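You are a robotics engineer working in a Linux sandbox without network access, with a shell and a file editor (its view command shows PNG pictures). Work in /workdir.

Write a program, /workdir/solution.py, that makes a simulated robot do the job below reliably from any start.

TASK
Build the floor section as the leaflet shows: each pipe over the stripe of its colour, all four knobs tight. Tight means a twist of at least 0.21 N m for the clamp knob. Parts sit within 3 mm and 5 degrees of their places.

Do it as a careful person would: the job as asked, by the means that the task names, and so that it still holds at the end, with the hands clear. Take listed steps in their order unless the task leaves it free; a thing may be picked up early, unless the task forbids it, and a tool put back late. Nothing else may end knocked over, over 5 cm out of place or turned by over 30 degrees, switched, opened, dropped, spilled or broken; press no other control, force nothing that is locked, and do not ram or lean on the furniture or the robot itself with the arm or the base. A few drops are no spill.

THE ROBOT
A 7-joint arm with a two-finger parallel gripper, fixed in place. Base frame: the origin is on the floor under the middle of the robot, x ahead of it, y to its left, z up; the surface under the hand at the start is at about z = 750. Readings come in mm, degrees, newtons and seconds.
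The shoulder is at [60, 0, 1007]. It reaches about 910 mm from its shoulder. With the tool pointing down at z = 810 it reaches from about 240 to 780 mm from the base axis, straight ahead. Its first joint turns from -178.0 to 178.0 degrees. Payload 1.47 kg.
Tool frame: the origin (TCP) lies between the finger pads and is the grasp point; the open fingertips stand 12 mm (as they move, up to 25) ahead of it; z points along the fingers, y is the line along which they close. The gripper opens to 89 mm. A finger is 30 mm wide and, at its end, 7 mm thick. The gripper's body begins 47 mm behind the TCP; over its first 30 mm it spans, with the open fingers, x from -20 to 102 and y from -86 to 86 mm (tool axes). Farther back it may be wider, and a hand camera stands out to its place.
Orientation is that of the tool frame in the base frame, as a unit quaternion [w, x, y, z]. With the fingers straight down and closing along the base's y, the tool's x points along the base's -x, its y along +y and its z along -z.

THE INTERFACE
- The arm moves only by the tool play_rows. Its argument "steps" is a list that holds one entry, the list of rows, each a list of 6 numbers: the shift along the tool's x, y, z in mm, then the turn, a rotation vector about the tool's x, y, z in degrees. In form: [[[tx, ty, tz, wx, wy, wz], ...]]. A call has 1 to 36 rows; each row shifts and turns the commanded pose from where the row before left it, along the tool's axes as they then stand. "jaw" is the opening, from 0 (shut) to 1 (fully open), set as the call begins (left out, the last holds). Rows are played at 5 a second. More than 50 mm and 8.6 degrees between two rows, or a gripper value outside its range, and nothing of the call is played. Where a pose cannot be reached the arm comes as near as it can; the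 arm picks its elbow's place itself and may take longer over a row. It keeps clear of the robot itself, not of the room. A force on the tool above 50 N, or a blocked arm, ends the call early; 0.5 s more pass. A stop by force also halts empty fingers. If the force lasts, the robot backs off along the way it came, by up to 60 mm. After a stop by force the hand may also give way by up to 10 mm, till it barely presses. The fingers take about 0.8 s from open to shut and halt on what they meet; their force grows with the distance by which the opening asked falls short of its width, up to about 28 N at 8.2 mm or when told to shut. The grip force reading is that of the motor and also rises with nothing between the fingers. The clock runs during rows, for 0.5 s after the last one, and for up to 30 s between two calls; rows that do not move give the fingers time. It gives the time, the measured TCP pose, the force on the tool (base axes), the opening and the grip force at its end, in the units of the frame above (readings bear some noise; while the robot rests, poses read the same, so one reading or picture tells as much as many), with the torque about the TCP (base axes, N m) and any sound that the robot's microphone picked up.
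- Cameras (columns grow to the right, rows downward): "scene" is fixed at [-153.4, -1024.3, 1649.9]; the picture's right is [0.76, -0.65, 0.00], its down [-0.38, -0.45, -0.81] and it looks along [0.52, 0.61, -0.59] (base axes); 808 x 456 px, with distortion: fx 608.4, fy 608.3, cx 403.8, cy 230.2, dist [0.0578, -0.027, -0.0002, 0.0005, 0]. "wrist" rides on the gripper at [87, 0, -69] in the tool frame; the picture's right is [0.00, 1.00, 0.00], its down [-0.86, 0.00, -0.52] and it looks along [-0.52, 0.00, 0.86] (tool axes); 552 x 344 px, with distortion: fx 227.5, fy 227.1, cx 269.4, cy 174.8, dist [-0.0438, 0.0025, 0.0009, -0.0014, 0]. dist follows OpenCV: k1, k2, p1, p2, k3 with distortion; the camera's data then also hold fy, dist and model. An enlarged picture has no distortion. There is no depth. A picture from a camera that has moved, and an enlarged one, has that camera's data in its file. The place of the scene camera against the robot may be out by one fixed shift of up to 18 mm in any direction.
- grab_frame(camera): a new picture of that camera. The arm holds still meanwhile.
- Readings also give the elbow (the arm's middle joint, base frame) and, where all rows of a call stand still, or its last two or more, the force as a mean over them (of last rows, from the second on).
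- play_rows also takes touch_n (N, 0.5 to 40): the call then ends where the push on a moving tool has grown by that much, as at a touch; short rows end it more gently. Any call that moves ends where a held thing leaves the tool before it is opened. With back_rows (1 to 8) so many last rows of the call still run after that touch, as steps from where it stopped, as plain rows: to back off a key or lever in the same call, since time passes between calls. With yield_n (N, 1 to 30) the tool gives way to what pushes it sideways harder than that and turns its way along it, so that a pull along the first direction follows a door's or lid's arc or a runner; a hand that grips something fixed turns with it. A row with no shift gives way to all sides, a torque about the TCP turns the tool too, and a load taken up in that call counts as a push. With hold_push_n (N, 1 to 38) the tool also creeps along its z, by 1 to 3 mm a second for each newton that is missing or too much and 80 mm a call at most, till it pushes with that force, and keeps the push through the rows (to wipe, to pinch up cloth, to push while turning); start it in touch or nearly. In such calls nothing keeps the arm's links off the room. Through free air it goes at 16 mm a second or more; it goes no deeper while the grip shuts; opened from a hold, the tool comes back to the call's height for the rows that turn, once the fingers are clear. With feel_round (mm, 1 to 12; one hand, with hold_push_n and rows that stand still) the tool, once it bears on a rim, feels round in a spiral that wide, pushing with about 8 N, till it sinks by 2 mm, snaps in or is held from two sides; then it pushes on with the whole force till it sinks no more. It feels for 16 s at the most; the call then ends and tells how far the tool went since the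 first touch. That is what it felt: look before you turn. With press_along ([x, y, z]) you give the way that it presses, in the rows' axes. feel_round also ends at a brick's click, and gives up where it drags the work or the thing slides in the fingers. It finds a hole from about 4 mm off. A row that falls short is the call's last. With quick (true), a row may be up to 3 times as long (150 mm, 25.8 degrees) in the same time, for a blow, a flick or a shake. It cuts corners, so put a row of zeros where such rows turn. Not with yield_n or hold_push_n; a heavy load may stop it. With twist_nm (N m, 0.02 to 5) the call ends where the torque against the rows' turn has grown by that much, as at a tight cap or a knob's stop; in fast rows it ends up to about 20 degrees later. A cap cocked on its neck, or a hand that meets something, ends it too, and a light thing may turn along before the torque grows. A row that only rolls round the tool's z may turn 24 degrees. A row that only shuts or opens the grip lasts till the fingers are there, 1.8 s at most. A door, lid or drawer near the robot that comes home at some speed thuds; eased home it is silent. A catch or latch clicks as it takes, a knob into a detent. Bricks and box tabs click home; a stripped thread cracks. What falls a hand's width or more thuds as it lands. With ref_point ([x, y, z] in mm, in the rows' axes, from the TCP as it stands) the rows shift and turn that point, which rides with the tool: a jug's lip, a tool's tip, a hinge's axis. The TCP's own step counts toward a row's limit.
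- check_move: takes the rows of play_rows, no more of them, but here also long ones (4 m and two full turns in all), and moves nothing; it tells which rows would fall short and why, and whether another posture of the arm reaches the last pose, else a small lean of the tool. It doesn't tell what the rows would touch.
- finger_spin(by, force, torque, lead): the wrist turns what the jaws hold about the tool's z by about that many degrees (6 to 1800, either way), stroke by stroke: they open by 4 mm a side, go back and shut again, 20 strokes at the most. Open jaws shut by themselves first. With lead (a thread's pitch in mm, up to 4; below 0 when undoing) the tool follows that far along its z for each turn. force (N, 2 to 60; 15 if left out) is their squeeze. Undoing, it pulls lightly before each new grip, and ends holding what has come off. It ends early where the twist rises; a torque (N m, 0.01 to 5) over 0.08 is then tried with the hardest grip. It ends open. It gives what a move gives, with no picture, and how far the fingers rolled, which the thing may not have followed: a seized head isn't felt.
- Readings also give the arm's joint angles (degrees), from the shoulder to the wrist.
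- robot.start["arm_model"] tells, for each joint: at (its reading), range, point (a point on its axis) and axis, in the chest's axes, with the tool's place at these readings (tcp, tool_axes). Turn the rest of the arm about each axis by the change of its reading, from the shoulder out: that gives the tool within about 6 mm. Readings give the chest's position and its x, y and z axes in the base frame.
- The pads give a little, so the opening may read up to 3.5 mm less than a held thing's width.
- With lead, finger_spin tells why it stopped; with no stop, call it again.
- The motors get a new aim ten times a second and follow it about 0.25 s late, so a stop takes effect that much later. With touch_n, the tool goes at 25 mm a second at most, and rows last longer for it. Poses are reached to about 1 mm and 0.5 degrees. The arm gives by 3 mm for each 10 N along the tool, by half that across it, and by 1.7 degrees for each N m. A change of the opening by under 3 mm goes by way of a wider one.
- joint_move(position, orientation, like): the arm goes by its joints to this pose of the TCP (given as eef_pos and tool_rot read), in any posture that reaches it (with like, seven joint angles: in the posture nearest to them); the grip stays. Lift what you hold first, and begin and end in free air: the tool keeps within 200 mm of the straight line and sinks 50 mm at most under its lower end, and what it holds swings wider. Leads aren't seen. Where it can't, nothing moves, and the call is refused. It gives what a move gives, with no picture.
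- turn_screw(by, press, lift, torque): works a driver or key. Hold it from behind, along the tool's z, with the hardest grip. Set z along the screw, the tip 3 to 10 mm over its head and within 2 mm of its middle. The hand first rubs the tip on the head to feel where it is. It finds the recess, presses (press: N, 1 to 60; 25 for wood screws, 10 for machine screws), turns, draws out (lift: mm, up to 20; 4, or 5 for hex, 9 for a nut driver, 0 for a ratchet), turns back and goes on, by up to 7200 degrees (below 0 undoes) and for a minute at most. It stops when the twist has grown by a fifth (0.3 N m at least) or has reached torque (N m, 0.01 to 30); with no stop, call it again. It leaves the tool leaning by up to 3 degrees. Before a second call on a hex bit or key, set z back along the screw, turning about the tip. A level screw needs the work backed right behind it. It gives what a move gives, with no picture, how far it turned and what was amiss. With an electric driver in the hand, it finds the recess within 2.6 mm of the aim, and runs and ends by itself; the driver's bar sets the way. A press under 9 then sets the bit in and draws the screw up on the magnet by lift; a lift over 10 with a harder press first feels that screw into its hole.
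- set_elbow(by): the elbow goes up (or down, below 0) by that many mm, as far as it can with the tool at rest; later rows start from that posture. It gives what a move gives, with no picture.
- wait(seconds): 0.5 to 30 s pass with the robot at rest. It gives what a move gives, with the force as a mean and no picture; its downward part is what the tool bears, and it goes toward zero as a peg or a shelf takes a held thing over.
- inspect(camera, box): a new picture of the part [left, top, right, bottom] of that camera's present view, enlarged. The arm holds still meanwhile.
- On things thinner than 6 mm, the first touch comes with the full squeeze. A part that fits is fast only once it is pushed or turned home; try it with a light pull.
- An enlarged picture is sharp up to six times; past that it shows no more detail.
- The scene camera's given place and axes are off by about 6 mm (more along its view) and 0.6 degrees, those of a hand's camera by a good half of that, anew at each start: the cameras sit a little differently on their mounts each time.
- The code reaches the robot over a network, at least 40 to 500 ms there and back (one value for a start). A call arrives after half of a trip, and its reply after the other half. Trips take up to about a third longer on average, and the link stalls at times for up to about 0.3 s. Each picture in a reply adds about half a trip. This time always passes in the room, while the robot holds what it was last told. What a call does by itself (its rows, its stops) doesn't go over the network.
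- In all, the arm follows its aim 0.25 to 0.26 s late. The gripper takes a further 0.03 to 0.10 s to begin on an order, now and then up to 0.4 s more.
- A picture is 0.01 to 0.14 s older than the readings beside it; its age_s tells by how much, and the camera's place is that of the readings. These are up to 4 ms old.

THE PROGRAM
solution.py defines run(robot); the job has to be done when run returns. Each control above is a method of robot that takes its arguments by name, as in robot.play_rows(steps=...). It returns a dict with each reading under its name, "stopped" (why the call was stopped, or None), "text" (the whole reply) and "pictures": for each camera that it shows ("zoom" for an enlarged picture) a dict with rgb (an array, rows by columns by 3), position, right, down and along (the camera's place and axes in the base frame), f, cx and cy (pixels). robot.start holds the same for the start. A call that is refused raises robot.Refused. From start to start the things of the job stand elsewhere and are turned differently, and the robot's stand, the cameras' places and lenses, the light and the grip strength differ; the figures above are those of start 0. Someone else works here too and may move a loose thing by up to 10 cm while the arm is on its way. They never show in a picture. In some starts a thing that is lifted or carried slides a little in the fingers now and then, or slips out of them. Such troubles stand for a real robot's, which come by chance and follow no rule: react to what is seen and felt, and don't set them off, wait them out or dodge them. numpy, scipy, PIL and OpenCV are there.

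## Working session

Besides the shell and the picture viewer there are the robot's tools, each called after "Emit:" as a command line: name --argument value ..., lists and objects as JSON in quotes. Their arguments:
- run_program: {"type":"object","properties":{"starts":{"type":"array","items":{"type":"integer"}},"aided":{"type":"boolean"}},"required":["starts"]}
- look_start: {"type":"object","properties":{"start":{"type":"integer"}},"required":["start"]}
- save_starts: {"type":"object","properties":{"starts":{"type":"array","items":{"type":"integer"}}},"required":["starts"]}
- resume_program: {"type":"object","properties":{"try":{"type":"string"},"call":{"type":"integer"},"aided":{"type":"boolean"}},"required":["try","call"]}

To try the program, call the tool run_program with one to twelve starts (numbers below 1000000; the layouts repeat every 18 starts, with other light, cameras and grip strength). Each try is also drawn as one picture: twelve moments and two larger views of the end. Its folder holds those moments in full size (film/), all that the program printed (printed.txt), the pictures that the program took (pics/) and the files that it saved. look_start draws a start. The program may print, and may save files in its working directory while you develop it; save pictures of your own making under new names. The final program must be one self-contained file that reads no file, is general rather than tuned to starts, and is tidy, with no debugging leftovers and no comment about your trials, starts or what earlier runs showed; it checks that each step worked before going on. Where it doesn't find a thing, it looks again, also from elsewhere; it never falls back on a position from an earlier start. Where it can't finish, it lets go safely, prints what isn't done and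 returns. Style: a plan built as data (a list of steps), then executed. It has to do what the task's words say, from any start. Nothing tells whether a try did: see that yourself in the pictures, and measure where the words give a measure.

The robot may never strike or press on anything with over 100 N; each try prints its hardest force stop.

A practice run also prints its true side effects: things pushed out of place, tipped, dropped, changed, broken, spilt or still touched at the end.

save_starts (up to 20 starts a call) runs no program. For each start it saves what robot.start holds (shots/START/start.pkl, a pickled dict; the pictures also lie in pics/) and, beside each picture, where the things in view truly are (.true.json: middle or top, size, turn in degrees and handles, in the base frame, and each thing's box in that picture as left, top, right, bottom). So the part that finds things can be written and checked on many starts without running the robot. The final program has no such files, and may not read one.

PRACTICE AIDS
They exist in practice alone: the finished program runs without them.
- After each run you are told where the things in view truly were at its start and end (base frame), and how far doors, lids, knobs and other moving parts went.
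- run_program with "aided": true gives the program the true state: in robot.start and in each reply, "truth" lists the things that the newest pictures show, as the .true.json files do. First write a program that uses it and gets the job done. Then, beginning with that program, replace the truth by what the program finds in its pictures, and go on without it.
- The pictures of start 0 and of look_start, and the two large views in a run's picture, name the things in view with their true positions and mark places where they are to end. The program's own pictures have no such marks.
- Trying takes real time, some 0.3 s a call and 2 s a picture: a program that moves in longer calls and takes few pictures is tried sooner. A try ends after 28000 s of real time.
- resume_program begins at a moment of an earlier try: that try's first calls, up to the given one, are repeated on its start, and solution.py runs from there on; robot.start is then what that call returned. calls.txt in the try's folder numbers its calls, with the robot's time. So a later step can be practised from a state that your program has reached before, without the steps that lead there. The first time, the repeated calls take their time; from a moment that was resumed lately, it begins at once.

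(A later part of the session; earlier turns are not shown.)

Emit:
run_program --starts '[108,109,110,111,112,113,114,115,116,117,118,119]'

```text
start 108: the program ran to its end; ended at 5922 s after 2339 calls; force stops 0; side effects: none; picture: runs/032_start108/film.png
truly, at the start (base frame, mm): floor section base middle [568.0, -48.0, 808.0], turned -85.0 degrees; fluted dowel middle [420.0, 187.0, 770.0], turned 3.0 degrees; fluted dowel middle [442.0, 423.0, 770.0], turned -107.0 degrees; fluted dowel middle [760.0, 332.0, 770.0], turned -59.0 degrees; fluted dowel middle [492.0, 447.0, 770.0], turned 45.0 degrees; fluted dowel middle [474.0, 250.0, 770.0], turned 153.0 degrees; fluted dowel middle [555.0, 413.0, 770.0], turned -50.0 degrees; notched joist middle [542.0, 167.0, 781.0], turned -86.0 degrees; pipe guard middle [486.0, -413.0, 759.0], turned -95.0 degrees; notched joist middle [643.0, 257.0, 781.0], turned 78.0 degrees; pipe guard middle [647.0, -545.0, 759.0], turned 123.0 degrees; notched joist middle [615.0, 341.0, 781.0], turned -92.0 degrees; pipe guard middle [468.0, -507.0, 759.0], turned 6.0 degrees; red pipe middle [350.0, -45.0, 766.0], turned -90.0 degrees; blue pipe middle [396.0, -45.0, 766.0], turned -90.0 degrees; floor batten middle [516.0, -256.0, 759.0], turned -4.0 degrees
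truly, at the end (base frame, mm): floor section base middle [568.0, -48.0, 808.0], turned -85.0 degrees; notched joist middle [558.0, 77.0, 807.0], turned -85.0 degrees; pipe guard middle [619.0, -89.0, 817.0], turned -99.0 degrees; notched joist middle [568.0, -47.0, 807.0], turned 95.0 degrees; pipe guard middle [568.0, -46.0, 832.0], turned 95.0 degrees; notched joist middle [579.0, -173.0, 807.0], turned -85.0 degrees; pipe guard middle [559.0, 76.0, 832.0], turned 94.0 degrees; red pipe middle [550.0, -48.0, 830.0], turned -85.0 degrees; blue pipe middle [586.0, -45.0, 830.0], turned -85.0 degrees; floor batten middle [516.0, -256.0, 759.0], turned -4.0 degrees; floor batten middle [519.0, -344.0, 759.0], turned 1.0 degrees; clamp knob middle [421.0, 265.0, 760.0], turned -30.0 degrees; clamp knob middle [311.0, 154.0, 760.0], turned 91.0 degrees; clamp knob middle [597.0, 425.0, 760.0], turned -171.0 degrees; clamp knob middle [464.0, 343.0, 760.0], turned -94.0 degrees; dowel stand middle [365.0, 270.0, 760.0], turned -90.0 degrees
survey the table: done
fit dowel 1: done
fit dowel 2: done
fit dowel 3: done
fit dowel 4: done
fit dowel 5: done
fit dowel 6: done
fit joist 1: done
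fit joist 2: done
fit joist 3: done
fit red pipe 1: done
fit blue pipe 1: done
fit guard 1: stopped in row 12: the held thing left the tool; the commanded pose is now the measured one
fit guard 1: the hand can't get at the part
fit guard 1: done
fit guard 2: done
fit guard 3: no such part is to be seen
fit guard 3: no such part is to be seen
fit guard 3: no such part is to be seen
fit guard 3: no such part is to be seen
fit guard 3: no such part is to be seen
fit guard 3: no such part is to be seen
fit guard 3: the hand can't get at the part
fit guard 3: no such part is to be seen
fit guard 3: no such part is to be seen
fit guard 3: no such part is to be seen
fit guard 3: no such part is to be seen
fit guard 3: no such part is to be seen
fit guard 3: no such part is to be seen
fit guard 3: no such part is to be seen
fit guard 3: no such part is to be seen
fit guard 3: the hand can't get at the part
fit guard 3: no such part is to be seen
fit guard 3: no such part is to be seen
fit guard 3: the hand can't get at the part
fit guard 3: no such part is to be seen
fit guard 3: no such part is to be seen
fit guard 3: no such part is to be seen
fit guard 3: no such part is to be seen
fit guard 3: no such part is to be seen
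Not done: fit guard 3, inspect pipes and guards, fit batten 1, fit batten 2, fit knob 1, fit knob 2, fit knob 3, fit knob 4, tighten knob 1, tighten knob 2, tighten knob 3, tighten knob 4, inspect the section

start 109: the program ran to its end; ended at 1728 s after 616 calls; force stops 0; side effects: none; picture: runs/032_start109/film.png
truly, at the start (base frame, mm): floor section base middle [499.0, -110.0, 808.0], turned 90.0 degrees; fluted dowel middle [217.0, 127.0, 770.0], turned -100.0 degrees; fluted dowel middle [294.0, 356.0, 770.0], turned -5.0 degrees; fluted dowel middle [375.0, -116.0, 770.0], turned -79.0 degrees; fluted dowel middle [335.0, -18.0, 770.0], turned 15.0 degrees; fluted dowel middle [301.0, 428.0, 770.0], turned -19.0 degrees; fluted dowel middle [229.0, 275.0, 770.0], turned 160.0 degrees; notched joist middle [409.0, 128.0, 781.0], turned -85.0 degrees; pipe guard middle [664.0, -425.0, 759.0], turned -81.0 degrees; notched joist middle [472.0, 223.0, 781.0], turned -89.0 degrees; pipe guard middle [413.0, -502.0, 759.0], turned 62.0 degrees; notched joist middle [539.0, 390.0, 781.0], turned -42.0 degrees; pipe guard middle [279.0, -508.0, 759.0], turned 137.0 degrees; red pipe middle [250.0, -95.0, 766.0], turned -90.0 degrees; blue pipe middle [296.0, -95.0, 766.0], turned -90.0 degrees; floor batten middle [415.0, -303.0, 759.0], turned 0.0 degrees
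truly, at the end (base frame, mm): floor section base middle [499.0, -110.0, 808.0], turned 90.0 degrees; notched joist middle [500.0, -235.0, 807.0], turned -90.0 degrees; pipe guard middle [499.0, -235.0, 832.0], turned -90.0 degrees; notched joist middle [499.0, -110.0, 807.0], turned -90.0 degrees; pipe guard middle [498.0, -109.0, 832.0], turned 90.0 degrees; notched joist middle [499.0, 16.0, 807.0], turned -90.0 degrees; pipe guard middle [499.0, 15.0, 832.0], turned -90.0 degrees; red pipe middle [518.0, -109.0, 830.0], turned -90.0 degrees; blue pipe middle [481.0, -110.0, 830.0], turned -90.0 degrees; floor batten middle [567.0, -110.0, 848.0], turned 91.0 degrees; floor batten middle [432.0, -110.0, 848.0], turned -90.0 degrees; clamp knob middle [567.0, -169.0, 867.0], turned 24.0 degrees; clamp knob middle [567.0, -49.0, 867.0], turned 141.0 degrees; clamp knob middle [431.0, -170.0, 867.0], turned 69.0 degrees; clamp knob middle [431.0, -50.0, 867.0], turned 58.0 degrees; leaflet middle [707.0, -85.0, 883.0], turned -90.0 degrees
survey the table: done
fit dowel 1: done
fit dowel 2: done
fit dowel 3: done
fit dowel 4: done
fit dowel 5: done
fit dowel 6: done
fit joist 1: done
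fit joist 2: done
fit joist 3: done
fit red pipe 1: done
fit blue pipe 1: done
fit guard 1: done
fit guard 2: done
fit guard 3: done
inspect pipes and guards: done
fit batten 1: done
fit batten 2: done
fit knob 1: done
fit knob 2: done
fit knob 3: done
fit knob 4: done
tighten knob 1: done
tighten knob 2: done
tighten knob 3: done
tighten knob 4: done
inspect the section: done
The floor section is built.

start 110: the program ran to its end; ended at 1856 s after 669 calls; force stops 0; side effects: none; picture: runs/032_start110/film.png
truly, at the start (base frame, mm): floor section base middle [444.0, 74.0, 808.0], turned -83.0 degrees; fluted dowel middle [217.0, 221.0, 770.0], turned -33.0 degrees; fluted dowel middle [361.0, 332.0, 770.0], turned -45.0 degrees; fluted dowel middle [342.0, 377.0, 770.0], turned 73.0 degrees; fluted dowel middle [248.0, 247.0, 770.0], turned 27.0 degrees; fluted dowel middle [501.0, 539.0, 770.0], turned -37.0 degrees; fluted dowel middle [348.0, 437.0, 770.0], turned 111.0 degrees; notched joist middle [460.0, 278.0, 781.0], turned -89.0 degrees; pipe guard middle [312.0, -421.0, 759.0], turned 144.0 degrees; notched joist middle [554.0, 348.0, 781.0], turned -90.0 degrees; pipe guard middle [464.0, -402.0, 759.0], turned 13.0 degrees; notched joist middle [479.0, 422.0, 781.0], turned -97.0 degrees; pipe guard middle [733.0, -341.0, 759.0], turned 58.0 degrees; red pipe middle [250.0, 55.0, 766.0], turned -90.0 degrees; blue pipe middle [296.0, 55.0, 766.0], turned -90.0 degrees; floor batten middle [396.0, -149.0, 759.0], turned 0.0 degrees
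truly, at the end (base frame, mm): floor section base middle [443.0, 74.0, 808.0], turned -83.0 degrees; notched joist middle [427.0, 197.0, 807.0], turned -83.0 degrees; pipe guard middle [458.0, -51.0, 832.0], turned -83.0 degrees; notched joist middle [443.0, 74.0, 807.0], turned -83.0 degrees; pipe guard middle [429.0, 197.0, 832.0], turned 97.0 degrees; notched joist middle [458.0, -51.0, 807.0], turned -83.0 degrees; pipe guard middle [442.0, 74.0, 832.0], turned 97.0 degrees; red pipe middle [425.0, 72.0, 830.0], turned -83.0 degrees; blue pipe middle [460.0, 77.0, 830.0], turned 97.0 degrees; floor batten middle [376.0, 65.0, 848.0], turned 97.0 degrees; floor batten middle [510.0, 83.0, 848.0], turned 97.0 degrees; clamp knob middle [503.0, 142.0, 867.0], turned 157.0 degrees; clamp knob middle [517.0, 22.0, 867.0], turned -99.0 degrees; clamp knob middle [368.0, 125.0, 867.0], turned 44.0 degrees; clamp knob middle [382.0, 6.0, 867.0], turned -102.0 degrees; leaflet middle [687.0, 60.0, 883.0], turned -89.0 degrees
survey the table: done
fit dowel 1: done
fit dowel 2: done
fit dowel 3: done
fit dowel 4: done
fit dowel 5: done
fit dowel 6: done
fit joist 1: done
fit joist 2: done
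fit joist 3: the part is not where it was seen before
fit joist 3: done
fit red pipe 1: done
fit blue pipe 1: done
fit guard 1: done
fit guard 2: done
fit guard 3: done
inspect pipes and guards: done
fit batten 1: done
fit batten 2: done
fit knob 1: done
fit knob 2: done
fit knob 3: done
fit knob 4: done
tighten knob 1: done
tighten knob 2: done
tighten knob 3: done
tighten knob 4: done
inspect the section: done
The floor section is built.

start 111: the program ran to its end; ended at 1856 s after 659 calls; force stops 0; side effects: none; picture: runs/032_start111/film.png
truly, at the start (base frame, mm): floor section base middle [438.0, 15.0, 808.0], turned -92.0 degrees; fluted dowel middle [330.0, 264.0, 770.0], turned -110.0 degrees; fluted dowel middle [583.0, 216.0, 770.0], turned -6.0 degrees; fluted dowel middle [480.0, 467.0, 770.0], turned -130.0 degrees; fluted dowel middle [327.0, 198.0, 770.0], turned -124.0 degrees; fluted dowel middle [195.0, 81.0, 770.0], turned -130.0 degrees; fluted dowel middle [297.0, 331.0, 770.0], turned -53.0 degrees; notched joist middle [453.0, 229.0, 781.0], turned -82.0 degrees; pipe guard middle [319.0, -439.0, 759.0], turned -103.0 degrees; notched joist middle [609.0, 484.0, 781.0], turned -74.0 degrees; pipe guard middle [438.0, -398.0, 759.0], turned -91.0 degrees; notched joist middle [501.0, 387.0, 781.0], turned -82.0 degrees; pipe guard middle [613.0, -382.0, 759.0], turned 22.0 degrees; red pipe middle [244.0, 9.0, 766.0], turned -93.0 degrees; blue pipe middle [290.0, 6.0, 766.0], turned -93.0 degrees; floor batten middle [370.0, -202.0, 759.0], turned 0.0 degrees
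truly, at the end (base frame, mm): floor section base middle [438.0, 16.0, 808.0], turned -92.0 degrees; notched joist middle [442.0, 141.0, 807.0], turned -92.0 degrees; pipe guard middle [434.0, -109.0, 832.0], turned -92.0 degrees; notched joist middle [435.0, -109.0, 807.0], turned 88.0 degrees; pipe guard middle [441.0, 141.0, 832.0], turned -92.0 degrees; notched joist middle [438.0, 16.0, 807.0], turned -92.0 degrees; pipe guard middle [438.0, 16.0, 832.0], turned 88.0 degrees; red pipe middle [420.0, 17.0, 830.0], turned -92.0 degrees; blue pipe middle [456.0, 15.0, 830.0], turned 88.0 degrees; floor batten middle [370.0, 18.0, 848.0], turned 88.0 degrees; floor batten middle [506.0, 15.0, 848.0], turned 88.0 degrees; clamp knob middle [372.0, 78.0, 867.0], turned 37.0 degrees; clamp knob middle [504.0, -46.0, 867.0], turned 13.0 degrees; clamp knob middle [507.0, 74.0, 867.0], turned 74.0 degrees; clamp knob middle [368.0, -42.0, 867.0], turned -177.0 degrees; pipe rest middle [267.0, 7.0, 757.0], turned -94.0 degrees
survey the table: done
fit dowel 1: done
fit dowel 2: done
fit dowel 3: done
fit dowel 4: done
fit dowel 5: done
fit dowel 6: done
fit joist 1: done
fit joist 2: done
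fit joist 3: done
fit red pipe 1: done
fit blue pipe 1: done
fit guard 1: done
fit guard 2: done
fit guard 3: done
inspect pipes and guards: done
fit batten 1: done
fit batten 2: done
fit knob 1: the fingers closed to 0 mm, not to 33
fit knob 1: done
fit knob 2: done
fit knob 3: done
fit knob 4: done
tighten knob 1: done
tighten knob 2: done
tighten knob 3: done
tighten knob 4: done
inspect the section: done
The floor section is built.

start 112: the program ran to its end; ended at 1920 s after 741 calls; force stops 0; side effects: none; picture: runs/032_start112/film.png
truly, at the start (base frame, mm): floor section base middle [427.0, 64.0, 808.0], turned -90.0 degrees; fluted dowel middle [218.0, 304.0, 770.0], turned -35.0 degrees; fluted dowel middle [237.0, 521.0, 770.0], turned -123.0 degrees; fluted dowel middle [213.0, 352.0, 770.0], turned -49.0 degrees; fluted dowel middle [285.0, 483.0, 770.0], turned -7.0 degrees; fluted dowel middle [222.0, 558.0, 770.0], turned -79.0 degrees; fluted dowel middle [556.0, 185.0, 770.0], turned 16.0 degrees; notched joist middle [465.0, 287.0, 781.0], turned -89.0 degrees; pipe guard middle [290.0, -358.0, 759.0], turned -163.0 degrees; notched joist middle [486.0, 349.0, 781.0], turned -86.0 degrees; pipe guard middle [383.0, -415.0, 759.0], turned 170.0 degrees; notched joist middle [510.0, 488.0, 781.0], turned 76.0 degrees; pipe guard middle [637.0, -359.0, 759.0], turned 57.0 degrees; red pipe middle [205.0, -45.0, 758.0], turned -92.0 degrees; blue pipe middle [296.0, 55.0, 766.0], turned -90.0 degrees; floor batten middle [413.0, -165.0, 759.0], turned 1.0 degrees
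truly, at the end (base frame, mm): floor section base middle [426.0, 63.0, 808.0], turned -89.0 degrees; notched joist middle [428.0, -62.0, 807.0], turned 91.0 degrees; pipe guard middle [424.0, 188.0, 832.0], turned -89.0 degrees; notched joist middle [424.0, 188.0, 807.0], turned -89.0 degrees; pipe guard middle [428.0, -62.0, 832.0], turned -89.0 degrees; notched joist middle [426.0, 63.0, 807.0], turned 91.0 degrees; pipe guard middle [426.0, 63.0, 832.0], turned 91.0 degrees; red pipe middle [409.0, 61.0, 830.0], turned 91.0 degrees; blue pipe middle [445.0, 64.0, 830.0], turned 91.0 degrees; floor batten middle [358.0, 63.0, 848.0], turned 91.0 degrees; floor batten middle [494.0, 64.0, 848.0], turned 91.0 degrees; clamp knob middle [359.0, 2.0, 867.0], turned 74.0 degrees; clamp knob middle [493.0, 124.0, 867.0], turned -54.0 degrees; clamp knob middle [495.0, 4.0, 867.0], turned -104.0 degrees; clamp knob middle [357.0, 122.0, 867.0], turned -76.0 degrees; pipe rest middle [273.0, 55.0, 757.0], turned -90.0 degrees
survey the table: done
fit dowel 1: done
fit dowel 2: done
fit dowel 3: done
fit dowel 4: done
fit dowel 5: done
fit dowel 6: done
fit joist 1: stopped in row 2: the held thing left the tool; the commanded pose is now the measured one
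fit joist 1: done
fit joist 2: done
fit joist 3: the fingers are empty
fit joist 3: done
fit red pipe 1: done
fit blue pipe 1: done
fit guard 1: done
fit guard 2: done
fit guard 3: done
inspect pipes and guards: done
fit batten 1: done
fit batten 2: done
fit knob 1: done
fit knob 2: done
fit knob 3: done
fit knob 4: done
tighten knob 1: done
tighten knob 2: done
tighten knob 3: done
tighten knob 4: done
inspect the section: done
The floor section is built.

start 113: the program ran to its end; ended at 1803 s after 714 calls; force stops 0; side effects: none; picture: runs/032_start113/film.png
truly, at the start (base frame, mm): floor section base middle [547.0, 16.0, 808.0], turned 84.0 degrees; fluted dowel middle [441.0, 403.0, 770.0], turned 50.0 degrees; fluted dowel middle [360.0, 467.0, 770.0], turned 119.0 degrees; fluted dowel middle [399.0, 448.0, 770.0], turned -105.0 degrees; fluted dowel middle [436.0, 375.0, 770.0], turned -16.0 degrees; fluted dowel middle [421.0, 342.0, 770.0], turned -25.0 degrees; fluted dowel middle [371.0, 545.0, 770.0], turned 75.0 degrees; notched joist middle [577.0, 221.0, 781.0], turned -92.0 degrees; pipe guard middle [656.0, -397.0, 759.0], turned -63.0 degrees; notched joist middle [618.0, 311.0, 781.0], turned 97.0 degrees; pipe guard middle [519.0, -359.0, 759.0], turned -30.0 degrees; notched joist middle [565.0, 393.0, 781.0], turned -89.0 degrees; pipe guard middle [731.0, -266.0, 759.0], turned -35.0 degrees; red pipe middle [341.0, 8.0, 766.0], turned -84.0 degrees; blue pipe middle [387.0, 12.0, 766.0], turned -84.0 degrees; floor batten middle [488.0, -233.0, 759.0], turned 5.0 degrees
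truly, at the end (base frame, mm): floor section base middle [547.0, 16.0, 808.0], turned 84.0 degrees; notched joist middle [533.0, -108.0, 807.0], turned -96.0 degrees; pipe guard middle [547.0, 16.0, 832.0], turned -96.0 degrees; notched joist middle [547.0, 16.0, 807.0], turned 84.0 degrees; pipe guard middle [533.0, -108.0, 832.0], turned 84.0 degrees; notched joist middle [561.0, 140.0, 807.0], turned -96.0 degrees; pipe guard middle [561.0, 140.0, 832.0], turned 84.0 degrees; red pipe middle [565.0, 14.0, 830.0], turned 84.0 degrees; blue pipe middle [530.0, 18.0, 830.0], turned -96.0 degrees; floor batten middle [480.0, 23.0, 848.0], turned 84.0 degrees; floor batten middle [615.0, 9.0, 848.0], turned 84.0 degrees; clamp knob middle [621.0, 68.0, 867.0], turned -83.0 degrees; clamp knob middle [472.0, -36.0, 867.0], turned 164.0 degrees; clamp knob middle [485.0, 83.0, 867.0], turned -142.0 degrees; clamp knob middle [608.0, -51.0, 867.0], turned 109.0 degrees; leaflet middle [799.0, 40.0, 883.0], turned -88.0 degrees
survey the table: done
fit dowel 1: done
fit dowel 2: done
fit dowel 3: done
fit dowel 4: done
fit dowel 5: done
fit dowel 6: done
fit joist 1: done
fit joist 2: done
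fit joist 3: done
fit red pipe 1: done
fit blue pipe 1: done
fit guard 1: done
fit guard 2: done
fit guard 3: done
inspect pipes and guards: done
fit batten 1: done
fit batten 2: done
fit knob 1: done
fit knob 2: done
fit knob 3: done
fit knob 4: done
tighten knob 1: done
tighten knob 2: done
tighten knob 3: done
tighten knob 4: done
inspect the section: done
The floor section is built.

start 114: the program ran to its end; ended at 1631 s after 626 calls; force stops 0; side effects: none; picture: runs/032_start114/film.png
truly, at the start (base frame, mm): floor section base middle [473.0, 42.0, 808.0], turned -89.0 degrees; fluted dowel middle [246.0, 440.0, 770.0], turned 158.0 degrees; fluted dowel middle [514.0, 434.0, 770.0], turned -128.0 degrees; fluted dowel middle [352.0, 439.0, 770.0], turned 118.0 degrees; fluted dowel middle [319.0, 194.0, 770.0], turned 60.0 degrees; fluted dowel middle [216.0, 103.0, 770.0], turned 118.0 degrees; fluted dowel middle [308.0, 306.0, 770.0], turned 123.0 degrees; notched joist middle [465.0, 237.0, 781.0], turned -89.0 degrees; pipe guard middle [269.0, -398.0, 759.0], turned -72.0 degrees; notched joist middle [463.0, 318.0, 781.0], turned -80.0 degrees; pipe guard middle [400.0, -445.0, 759.0], turned -170.0 degrees; notched joist middle [318.0, 511.0, 781.0], turned -85.0 degrees; pipe guard middle [618.0, -430.0, 759.0], turned 119.0 degrees; red pipe middle [268.0, -6.0, 766.0], turned -92.0 degrees; blue pipe middle [314.0, -7.0, 766.0], turned -92.0 degrees; floor batten middle [393.0, -217.0, 759.0], turned 0.0 degrees
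truly, at the end (base frame, mm): floor section base middle [473.0, 43.0, 808.0], turned -90.0 degrees; notched joist middle [472.0, 167.0, 807.0], turned -90.0 degrees; pipe guard middle [472.0, 168.0, 832.0], turned -89.0 degrees; notched joist middle [473.0, 43.0, 807.0], turned -89.0 degrees; pipe guard middle [473.0, 43.0, 832.0], turned -90.0 degrees; notched joist middle [474.0, -83.0, 807.0], turned -90.0 degrees; pipe guard middle [474.0, -82.0, 832.0], turned 90.0 degrees; red pipe middle [456.0, 43.0, 830.0], turned -89.0 degrees; blue pipe middle [492.0, 43.0, 830.0], turned 91.0 degrees; floor batten middle [541.0, 43.0, 848.0], turned 90.0 degrees; floor batten middle [405.0, 43.0, 848.0], turned 90.0 degrees; clamp knob middle [540.0, 103.0, 867.0], turned -141.0 degrees; clamp knob middle [404.0, 102.0, 867.0], turned 104.0 degrees; clamp knob middle [541.0, -17.0, 867.0], turned 12.0 degrees; clamp knob middle [405.0, -18.0, 867.0], turned 71.0 degrees; leaflet middle [689.0, 30.0, 883.0], turned -88.0 degrees
survey the table: done
fit dowel 1: done
fit dowel 2: done
fit dowel 3: done
fit dowel 4: done
fit dowel 5: done
fit dowel 6: done
fit joist 1: done
fit joist 2: done
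fit joist 3: done
fit red pipe 1: done
fit blue pipe 1: done
fit guard 1: done
fit guard 2: done
fit guard 3: done
inspect pipes and guards: done
fit batten 1: done
fit batten 2: done
fit knob 1: done
fit knob 2: done
fit knob 3: done
fit knob 4: done
tighten knob 1: done
tighten knob 2: done
tighten knob 3: done
tighten knob 4: done
inspect the section: done
The floor section is built.

start 115: the program ran to its end; ended at 1817 s after 691 calls; force stops 0; side effects: none; picture: runs/032_start115/film.png
truly, at the start (base frame, mm): floor section base middle [434.0, -11.0, 808.0], turned -91.0 degrees; fluted dowel middle [363.0, 165.0, 770.0], turned 68.0 degrees; fluted dowel middle [336.0, 378.0, 770.0], turned -79.0 degrees; fluted dowel middle [318.0, 265.0, 770.0], turned -16.0 degrees; fluted dowel middle [464.0, 364.0, 770.0], turned 15.0 degrees; fluted dowel middle [365.0, 372.0, 770.0], turned 137.0 degrees; fluted dowel middle [301.0, 194.0, 770.0], turned -23.0 degrees; notched joist middle [498.0, 251.0, 781.0], turned -88.0 degrees; pipe guard middle [723.0, -272.0, 759.0], turned 64.0 degrees; notched joist middle [465.0, 315.0, 781.0], turned -91.0 degrees; pipe guard middle [323.0, -475.0, 759.0], turned -28.0 degrees; notched joist middle [616.0, 458.0, 781.0], turned 54.0 degrees; pipe guard middle [547.0, -378.0, 759.0], turned -139.0 degrees; red pipe middle [252.0, 4.0, 766.0], turned -92.0 degrees; blue pipe middle [298.0, 2.0, 766.0], turned -92.0 degrees; floor batten middle [415.0, -203.0, 759.0], turned 0.0 degrees
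truly, at the end (base frame, mm): floor section base middle [434.0, -10.0, 808.0], turned -91.0 degrees; notched joist middle [436.0, 115.0, 807.0], turned -91.0 degrees; pipe guard middle [433.0, -135.0, 832.0], turned 89.0 degrees; notched joist middle [434.0, -10.0, 807.0], turned -90.0 degrees; pipe guard middle [434.0, -10.0, 832.0], turned 89.0 degrees; notched joist middle [432.0, -135.0, 807.0], turned 89.0 degrees; pipe guard middle [437.0, 115.0, 832.0], turned -91.0 degrees; red pipe middle [416.0, -9.0, 830.0], turned 89.0 degrees; blue pipe middle [452.0, -11.0, 830.0], turned -91.0 degrees; floor batten middle [366.0, -9.0, 848.0], turned -91.0 degrees; floor batten middle [503.0, -11.0, 848.0], turned -91.0 degrees; clamp knob middle [501.0, -71.0, 867.0], turned 174.0 degrees; clamp knob middle [503.0, 49.0, 867.0], turned 118.0 degrees; clamp knob middle [365.0, -69.0, 867.0], turned 24.0 degrees; clamp knob middle [367.0, 51.0, 867.0], turned -49.0 degrees; pipe rest middle [275.0, 3.0, 757.0], turned -92.0 degrees
survey the table: done
fit dowel 1: done
fit dowel 2: done
fit dowel 3: done
fit dowel 4: done
fit dowel 5: done
fit dowel 6: done
fit joist 1: done
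fit joist 2: done
fit joist 3: the hand touched something 10 mm above the grip
fit joist 3: done
fit red pipe 1: done
fit blue pipe 1: done
fit guard 1: done
fit guard 2: done
fit guard 3: done
inspect pipes and guards: done
fit batten 1: done
fit batten 2: done
fit knob 1: done
fit knob 2: done
fit knob 3: done
fit knob 4: done
tighten knob 1: done
tighten knob 2: done
tighten knob 3: done
tighten knob 4: done
inspect the section: done
The floor section is built.

start 116: the program ran to its end; ended at 1735 s after 618 calls; force stops 0; side effects: none; picture: runs/032_start116/film.png
truly, at the start (base frame, mm): floor section base middle [531.0, -93.0, 808.0], turned -85.0 degrees; fluted dowel middle [307.0, 107.0, 770.0], turned -11.0 degrees; fluted dowel middle [602.0, 147.0, 770.0], turned 17.0 degrees; fluted dowel middle [426.0, 292.0, 770.0], turned -66.0 degrees; fluted dowel middle [438.0, 428.0, 770.0], turned -160.0 degrees; fluted dowel middle [559.0, 413.0, 770.0], turned 151.0 degrees; notched joist middle [461.0, 132.0, 781.0], turned -95.0 degrees; pipe guard middle [424.0, -608.0, 759.0], turned 41.0 degrees; notched joist middle [548.0, 205.0, 781.0], turned -97.0 degrees; pipe guard middle [537.0, -530.0, 759.0], turned -161.0 degrees; notched joist middle [651.0, 338.0, 781.0], turned 77.0 degrees; pipe guard middle [685.0, -395.0, 759.0], turned 60.0 degrees; red pipe middle [296.0, -78.0, 766.0], turned -99.0 degrees; blue pipe middle [342.0, -85.0, 766.0], turned -99.0 degrees; floor batten middle [439.0, -314.0, 759.0], turned -1.0 degrees; floor batten middle [410.0, -420.0, 759.0], turned 2.0 degrees
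truly, at the end (base frame, mm): floor section base middle [531.0, -93.0, 808.0], turned -85.0 degrees; notched joist middle [521.0, 32.0, 807.0], turned -86.0 degrees; pipe guard middle [532.0, -93.0, 832.0], turned 94.0 degrees; notched joist middle [531.0, -92.0, 807.0], turned -85.0 degrees; pipe guard middle [522.0, 32.0, 832.0], turned -85.0 degrees; notched joist middle [541.0, -217.0, 807.0], turned 95.0 degrees; pipe guard middle [542.0, -217.0, 832.0], turned 95.0 degrees; red pipe middle [513.0, -94.0, 830.0], turned -85.0 degrees; blue pipe middle [550.0, -91.0, 830.0], turned -85.0 degrees; floor batten middle [599.0, -88.0, 848.0], turned -86.0 degrees; floor batten middle [464.0, -98.0, 848.0], turned -85.0 degrees; clamp knob middle [468.0, -158.0, 867.0], turned 77.0 degrees; clamp knob middle [604.0, -147.0, 867.0], turned 151.0 degrees; clamp knob middle [594.0, -27.0, 867.0], turned 109.0 degrees; clamp knob middle [458.0, -38.0, 867.0], turned -12.0 degrees; leaflet middle [757.0, -90.0, 883.0], turned -91.0 degrees
survey the table: done
fit dowel 1: done
fit dowel 2: done
fit dowel 3: done
fit dowel 4: done
fit dowel 5: done
fit dowel 6: done
fit joist 1: done
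fit joist 2: done
fit joist 3: done
fit red pipe 1: done
fit blue pipe 1: done
fit guard 1: the fingers closed to 0 mm, not to 44
fit guard 1: done
fit guard 2: done
fit guard 3: done
inspect pipes and guards: done
fit batten 1: done
fit batten 2: done
fit knob 1: done
fit knob 2: done
fit knob 3: done
fit knob 4: done
tighten knob 1: done
tighten knob 2: done
tighten knob 3: done
tighten knob 4: done
inspect the section: done
The floor section is built.

start 117: the program ran to its end; ended at 1552 s after 627 calls; force stops 0; side effects: none; picture: runs/032_start117/film.png
truly, at the start (base frame, mm): floor section base middle [467.0, 146.0, 808.0], turned -88.0 degrees; fluted dowel middle [418.0, 423.0, 770.0], turned -169.0 degrees; fluted dowel middle [551.0, 673.0, 770.0], turned -48.0 degrees; fluted dowel middle [328.0, 572.0, 770.0], turned 153.0 degrees; fluted dowel middle [209.0, 440.0, 770.0], turned 78.0 degrees; fluted dowel middle [614.0, 527.0, 770.0], turned -34.0 degrees; fluted dowel middle [301.0, 610.0, 770.0], turned 21.0 degrees; notched joist middle [551.0, 397.0, 781.0], turned -94.0 degrees; pipe guard middle [310.0, -285.0, 759.0], turned 89.0 degrees; notched joist middle [520.0, 479.0, 781.0], turned -94.0 degrees; pipe guard middle [465.0, -279.0, 759.0], turned 9.0 degrees; notched joist middle [465.0, 543.0, 781.0], turned -90.0 degrees; pipe guard middle [611.0, -325.0, 759.0], turned 114.0 degrees; red pipe middle [275.0, 167.0, 766.0], turned -91.0 degrees; blue pipe middle [321.0, 166.0, 766.0], turned -91.0 degrees; floor batten middle [403.0, -49.0, 759.0], turned 0.0 degrees
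truly, at the end (base frame, mm): floor section base middle [467.0, 147.0, 808.0], turned -88.0 degrees; notched joist middle [462.0, 271.0, 807.0], turned -88.0 degrees; pipe guard middle [467.0, 148.0, 832.0], turned 91.0 degrees; notched joist middle [467.0, 148.0, 807.0], turned -88.0 degrees; pipe guard middle [463.0, 271.0, 832.0], turned 92.0 degrees; notched joist middle [471.0, 22.0, 807.0], turned -88.0 degrees; pipe guard middle [471.0, 22.0, 832.0], turned 92.0 degrees; red pipe middle [449.0, 146.0, 830.0], turned -88.0 degrees; blue pipe middle [485.0, 148.0, 830.0], turned 92.0 degrees; floor batten middle [398.0, 145.0, 848.0], turned 92.0 degrees; floor batten middle [534.0, 150.0, 848.0], turned -88.0 degrees; clamp knob middle [533.0, 209.0, 867.0], turned -99.0 degrees; clamp knob middle [397.0, 205.0, 867.0], turned -126.0 degrees; clamp knob middle [537.0, 89.0, 867.0], turned -176.0 degrees; clamp knob middle [401.0, 85.0, 867.0], turned -94.0 degrees; leaflet middle [699.0, 132.0, 883.0], turned -93.0 degrees
survey the table: done
fit dowel 1: done
fit dowel 2: done
fit dowel 3: done
fit dowel 4: done
fit dowel 5: done
fit dowel 6: done
fit joist 1: done
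fit joist 2: done
fit joist 3: done
fit red pipe 1: done
fit blue pipe 1: done
fit guard 1: done
fit guard 2: done
fit guard 3: done
inspect pipes and guards: done
fit batten 1: done
fit batten 2: done
fit knob 1: done
fit knob 2: done
fit knob 3: done
fit knob 4: done
tighten knob 1: done
tighten knob 2: done
tighten knob 3: done
tighten knob 4: done
inspect the section: done
The floor section is built.

start 118: the program ran to its end; ended at 2154 s after 724 calls; force stops 0; side effects: none; picture: runs/032_start118/film.png
truly, at the start (base frame, mm): floor section base middle [556.0, 131.0, 808.0], turned -90.0 degrees; fluted dowel middle [380.0, 585.0, 770.0], turned 49.0 degrees; fluted dowel middle [307.0, 350.0, 770.0], turned -115.0 degrees; fluted dowel middle [320.0, 386.0, 770.0], turned -16.0 degrees; fluted dowel middle [433.0, 616.0, 770.0], turned 174.0 degrees; fluted dowel middle [460.0, 391.0, 770.0], turned -25.0 degrees; fluted dowel middle [362.0, 305.0, 770.0], turned 147.0 degrees; notched joist middle [571.0, 333.0, 781.0], turned -99.0 degrees; pipe guard middle [420.0, -329.0, 759.0], turned -75.0 degrees; notched joist middle [666.0, 431.0, 781.0], turned 90.0 degrees; pipe guard middle [521.0, -342.0, 759.0], turned -157.0 degrees; notched joist middle [656.0, 514.0, 781.0], turned -79.0 degrees; pipe guard middle [747.0, -265.0, 759.0], turned -111.0 degrees; red pipe middle [334.0, 123.0, 766.0], turned -95.0 degrees; blue pipe middle [380.0, 119.0, 766.0], turned -95.0 degrees; floor batten middle [499.0, -104.0, 759.0], turned -1.0 degrees
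truly, at the end (base frame, mm): floor section base middle [556.0, 131.0, 808.0], turned -91.0 degrees; notched joist middle [557.0, 255.0, 807.0], turned -91.0 degrees; pipe guard middle [555.0, 6.0, 832.0], turned -90.0 degrees; notched joist middle [555.0, 6.0, 807.0], turned -90.0 degrees; pipe guard middle [556.0, 130.0, 832.0], turned -91.0 degrees; notched joist middle [556.0, 131.0, 807.0], turned -90.0 degrees; pipe guard middle [557.0, 255.0, 832.0], turned -91.0 degrees; red pipe middle [538.0, 133.0, 830.0], turned -90.0 degrees; blue pipe middle [574.0, 131.0, 830.0], turned -91.0 degrees; floor batten middle [623.0, 130.0, 848.0], turned 89.0 degrees; floor batten middle [488.0, 131.0, 848.0], turned 89.0 degrees; clamp knob middle [624.0, 190.0, 867.0], turned -158.0 degrees; clamp knob middle [623.0, 70.0, 867.0], turned -112.0 degrees; clamp knob middle [488.0, 191.0, 867.0], turned -133.0 degrees; clamp knob middle [487.0, 71.0, 867.0], turned -98.0 degrees; leaflet middle [795.0, 101.0, 883.0], turned -87.0 degrees
survey the table: done
fit dowel 1: done
fit dowel 2: done
fit dowel 3: done
fit dowel 4: done
fit dowel 5: done
fit dowel 6: done
fit joist 1: done
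fit joist 2: the hand touched something 31 mm above the grip
fit joist 2: done
fit joist 3: the part is not to be made out in the fingers
fit joist 3: it does not go in
fit joist 3: the spot chosen for a new grip is not bare
fit joist 3: the base is not to be made out
fit joist 3: done
fit red pipe 1: done
fit blue pipe 1: done
fit guard 1: done
fit guard 2: done
fit guard 3: done
inspect pipes and guards: done
fit batten 1: done
fit batten 2: done
fit knob 1: done
fit knob 2: done
fit knob 3: done
fit knob 4: done
tighten knob 1: done
tighten knob 2: done
tighten knob 3: done
tighten knob 4: done
inspect the section: done
The floor section is built.

start 119: the program ran to its end; ended at 1600 s after 669 calls; force stops 0; side effects: none; picture: runs/032_start119/film.png
truly, at the start (base frame, mm): floor section base middle [503.0, 107.0, 808.0], turned -93.0 degrees; fluted dowel middle [407.0, 590.0, 770.0], turned 3.0 degrees; fluted dowel middle [404.0, 558.0, 770.0], turned -5.0 degrees; fluted dowel middle [359.0, 318.0, 770.0], turned -81.0 degrees; fluted dowel middle [441.0, 294.0, 770.0], turned -2.0 degrees; fluted dowel middle [656.0, 583.0, 770.0], turned 5.0 degrees; fluted dowel middle [268.0, 250.0, 770.0], turned -150.0 degrees; notched joist middle [504.0, 348.0, 781.0], turned -94.0 degrees; pipe guard middle [402.0, -269.0, 759.0], turned 95.0 degrees; notched joist middle [484.0, 421.0, 781.0], turned -86.0 degrees; pipe guard middle [464.0, -385.0, 759.0], turned -25.0 degrees; notched joist middle [492.0, 504.0, 781.0], turned -91.0 degrees; pipe guard middle [782.0, -163.0, 759.0], turned 168.0 degrees; red pipe middle [300.0, 105.0, 766.0], turned -90.0 degrees; blue pipe middle [346.0, 105.0, 766.0], turned -90.0 degrees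; floor batten middle [449.0, -105.0, 759.0], turned -3.0 degrees
truly, at the end (base frame, mm): floor section base middle [503.0, 107.0, 808.0], turned -93.0 degrees; notched joist middle [509.0, 232.0, 807.0], turned -93.0 degrees; pipe guard middle [509.0, 232.0, 832.0], turned 87.0 degrees; notched joist middle [503.0, 107.0, 807.0], turned -93.0 degrees; pipe guard middle [503.0, 107.0, 832.0], turned 87.0 degrees; notched joist middle [497.0, -18.0, 807.0], turned -93.0 degrees; pipe guard middle [497.0, -18.0, 832.0], turned -93.0 degrees; red pipe middle [485.0, 110.0, 830.0], turned -93.0 degrees; blue pipe middle [520.0, 106.0, 830.0], turned -93.0 degrees; floor batten middle [435.0, 111.0, 848.0], turned 87.0 degrees; floor batten middle [570.0, 105.0, 848.0], turned 87.0 degrees; clamp knob middle [574.0, 164.0, 867.0], turned -82.0 degrees; clamp knob middle [438.0, 170.0, 867.0], turned 51.0 degrees; clamp knob middle [568.0, 44.0, 867.0], turned 0.0 degrees; clamp knob middle [432.0, 50.0, 867.0], turned -104.0 degrees; leaflet middle [750.0, 187.0, 883.0], turned -94.0 degrees
survey the table: done
fit dowel 1: done
fit dowel 2: done
fit dowel 3: done
fit dowel 4: done
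fit dowel 5: done
fit dowel 6: done
fit joist 1: done
fit joist 2: done
fit joist 3: done
fit red pipe 1: done
fit blue pipe 1: done
fit guard 1: done
fit guard 2: done
fit guard 3: done
inspect pipes and guards: done
fit batten 1: done
fit batten 2: done
fit knob 1: done
fit knob 2: done
fit knob 3: done
fit knob 4: done
tighten knob 1: done
tighten knob 2: done
tighten knob 3: done
tighten knob 4: done
inspect the section: done
The floor section is built.
```

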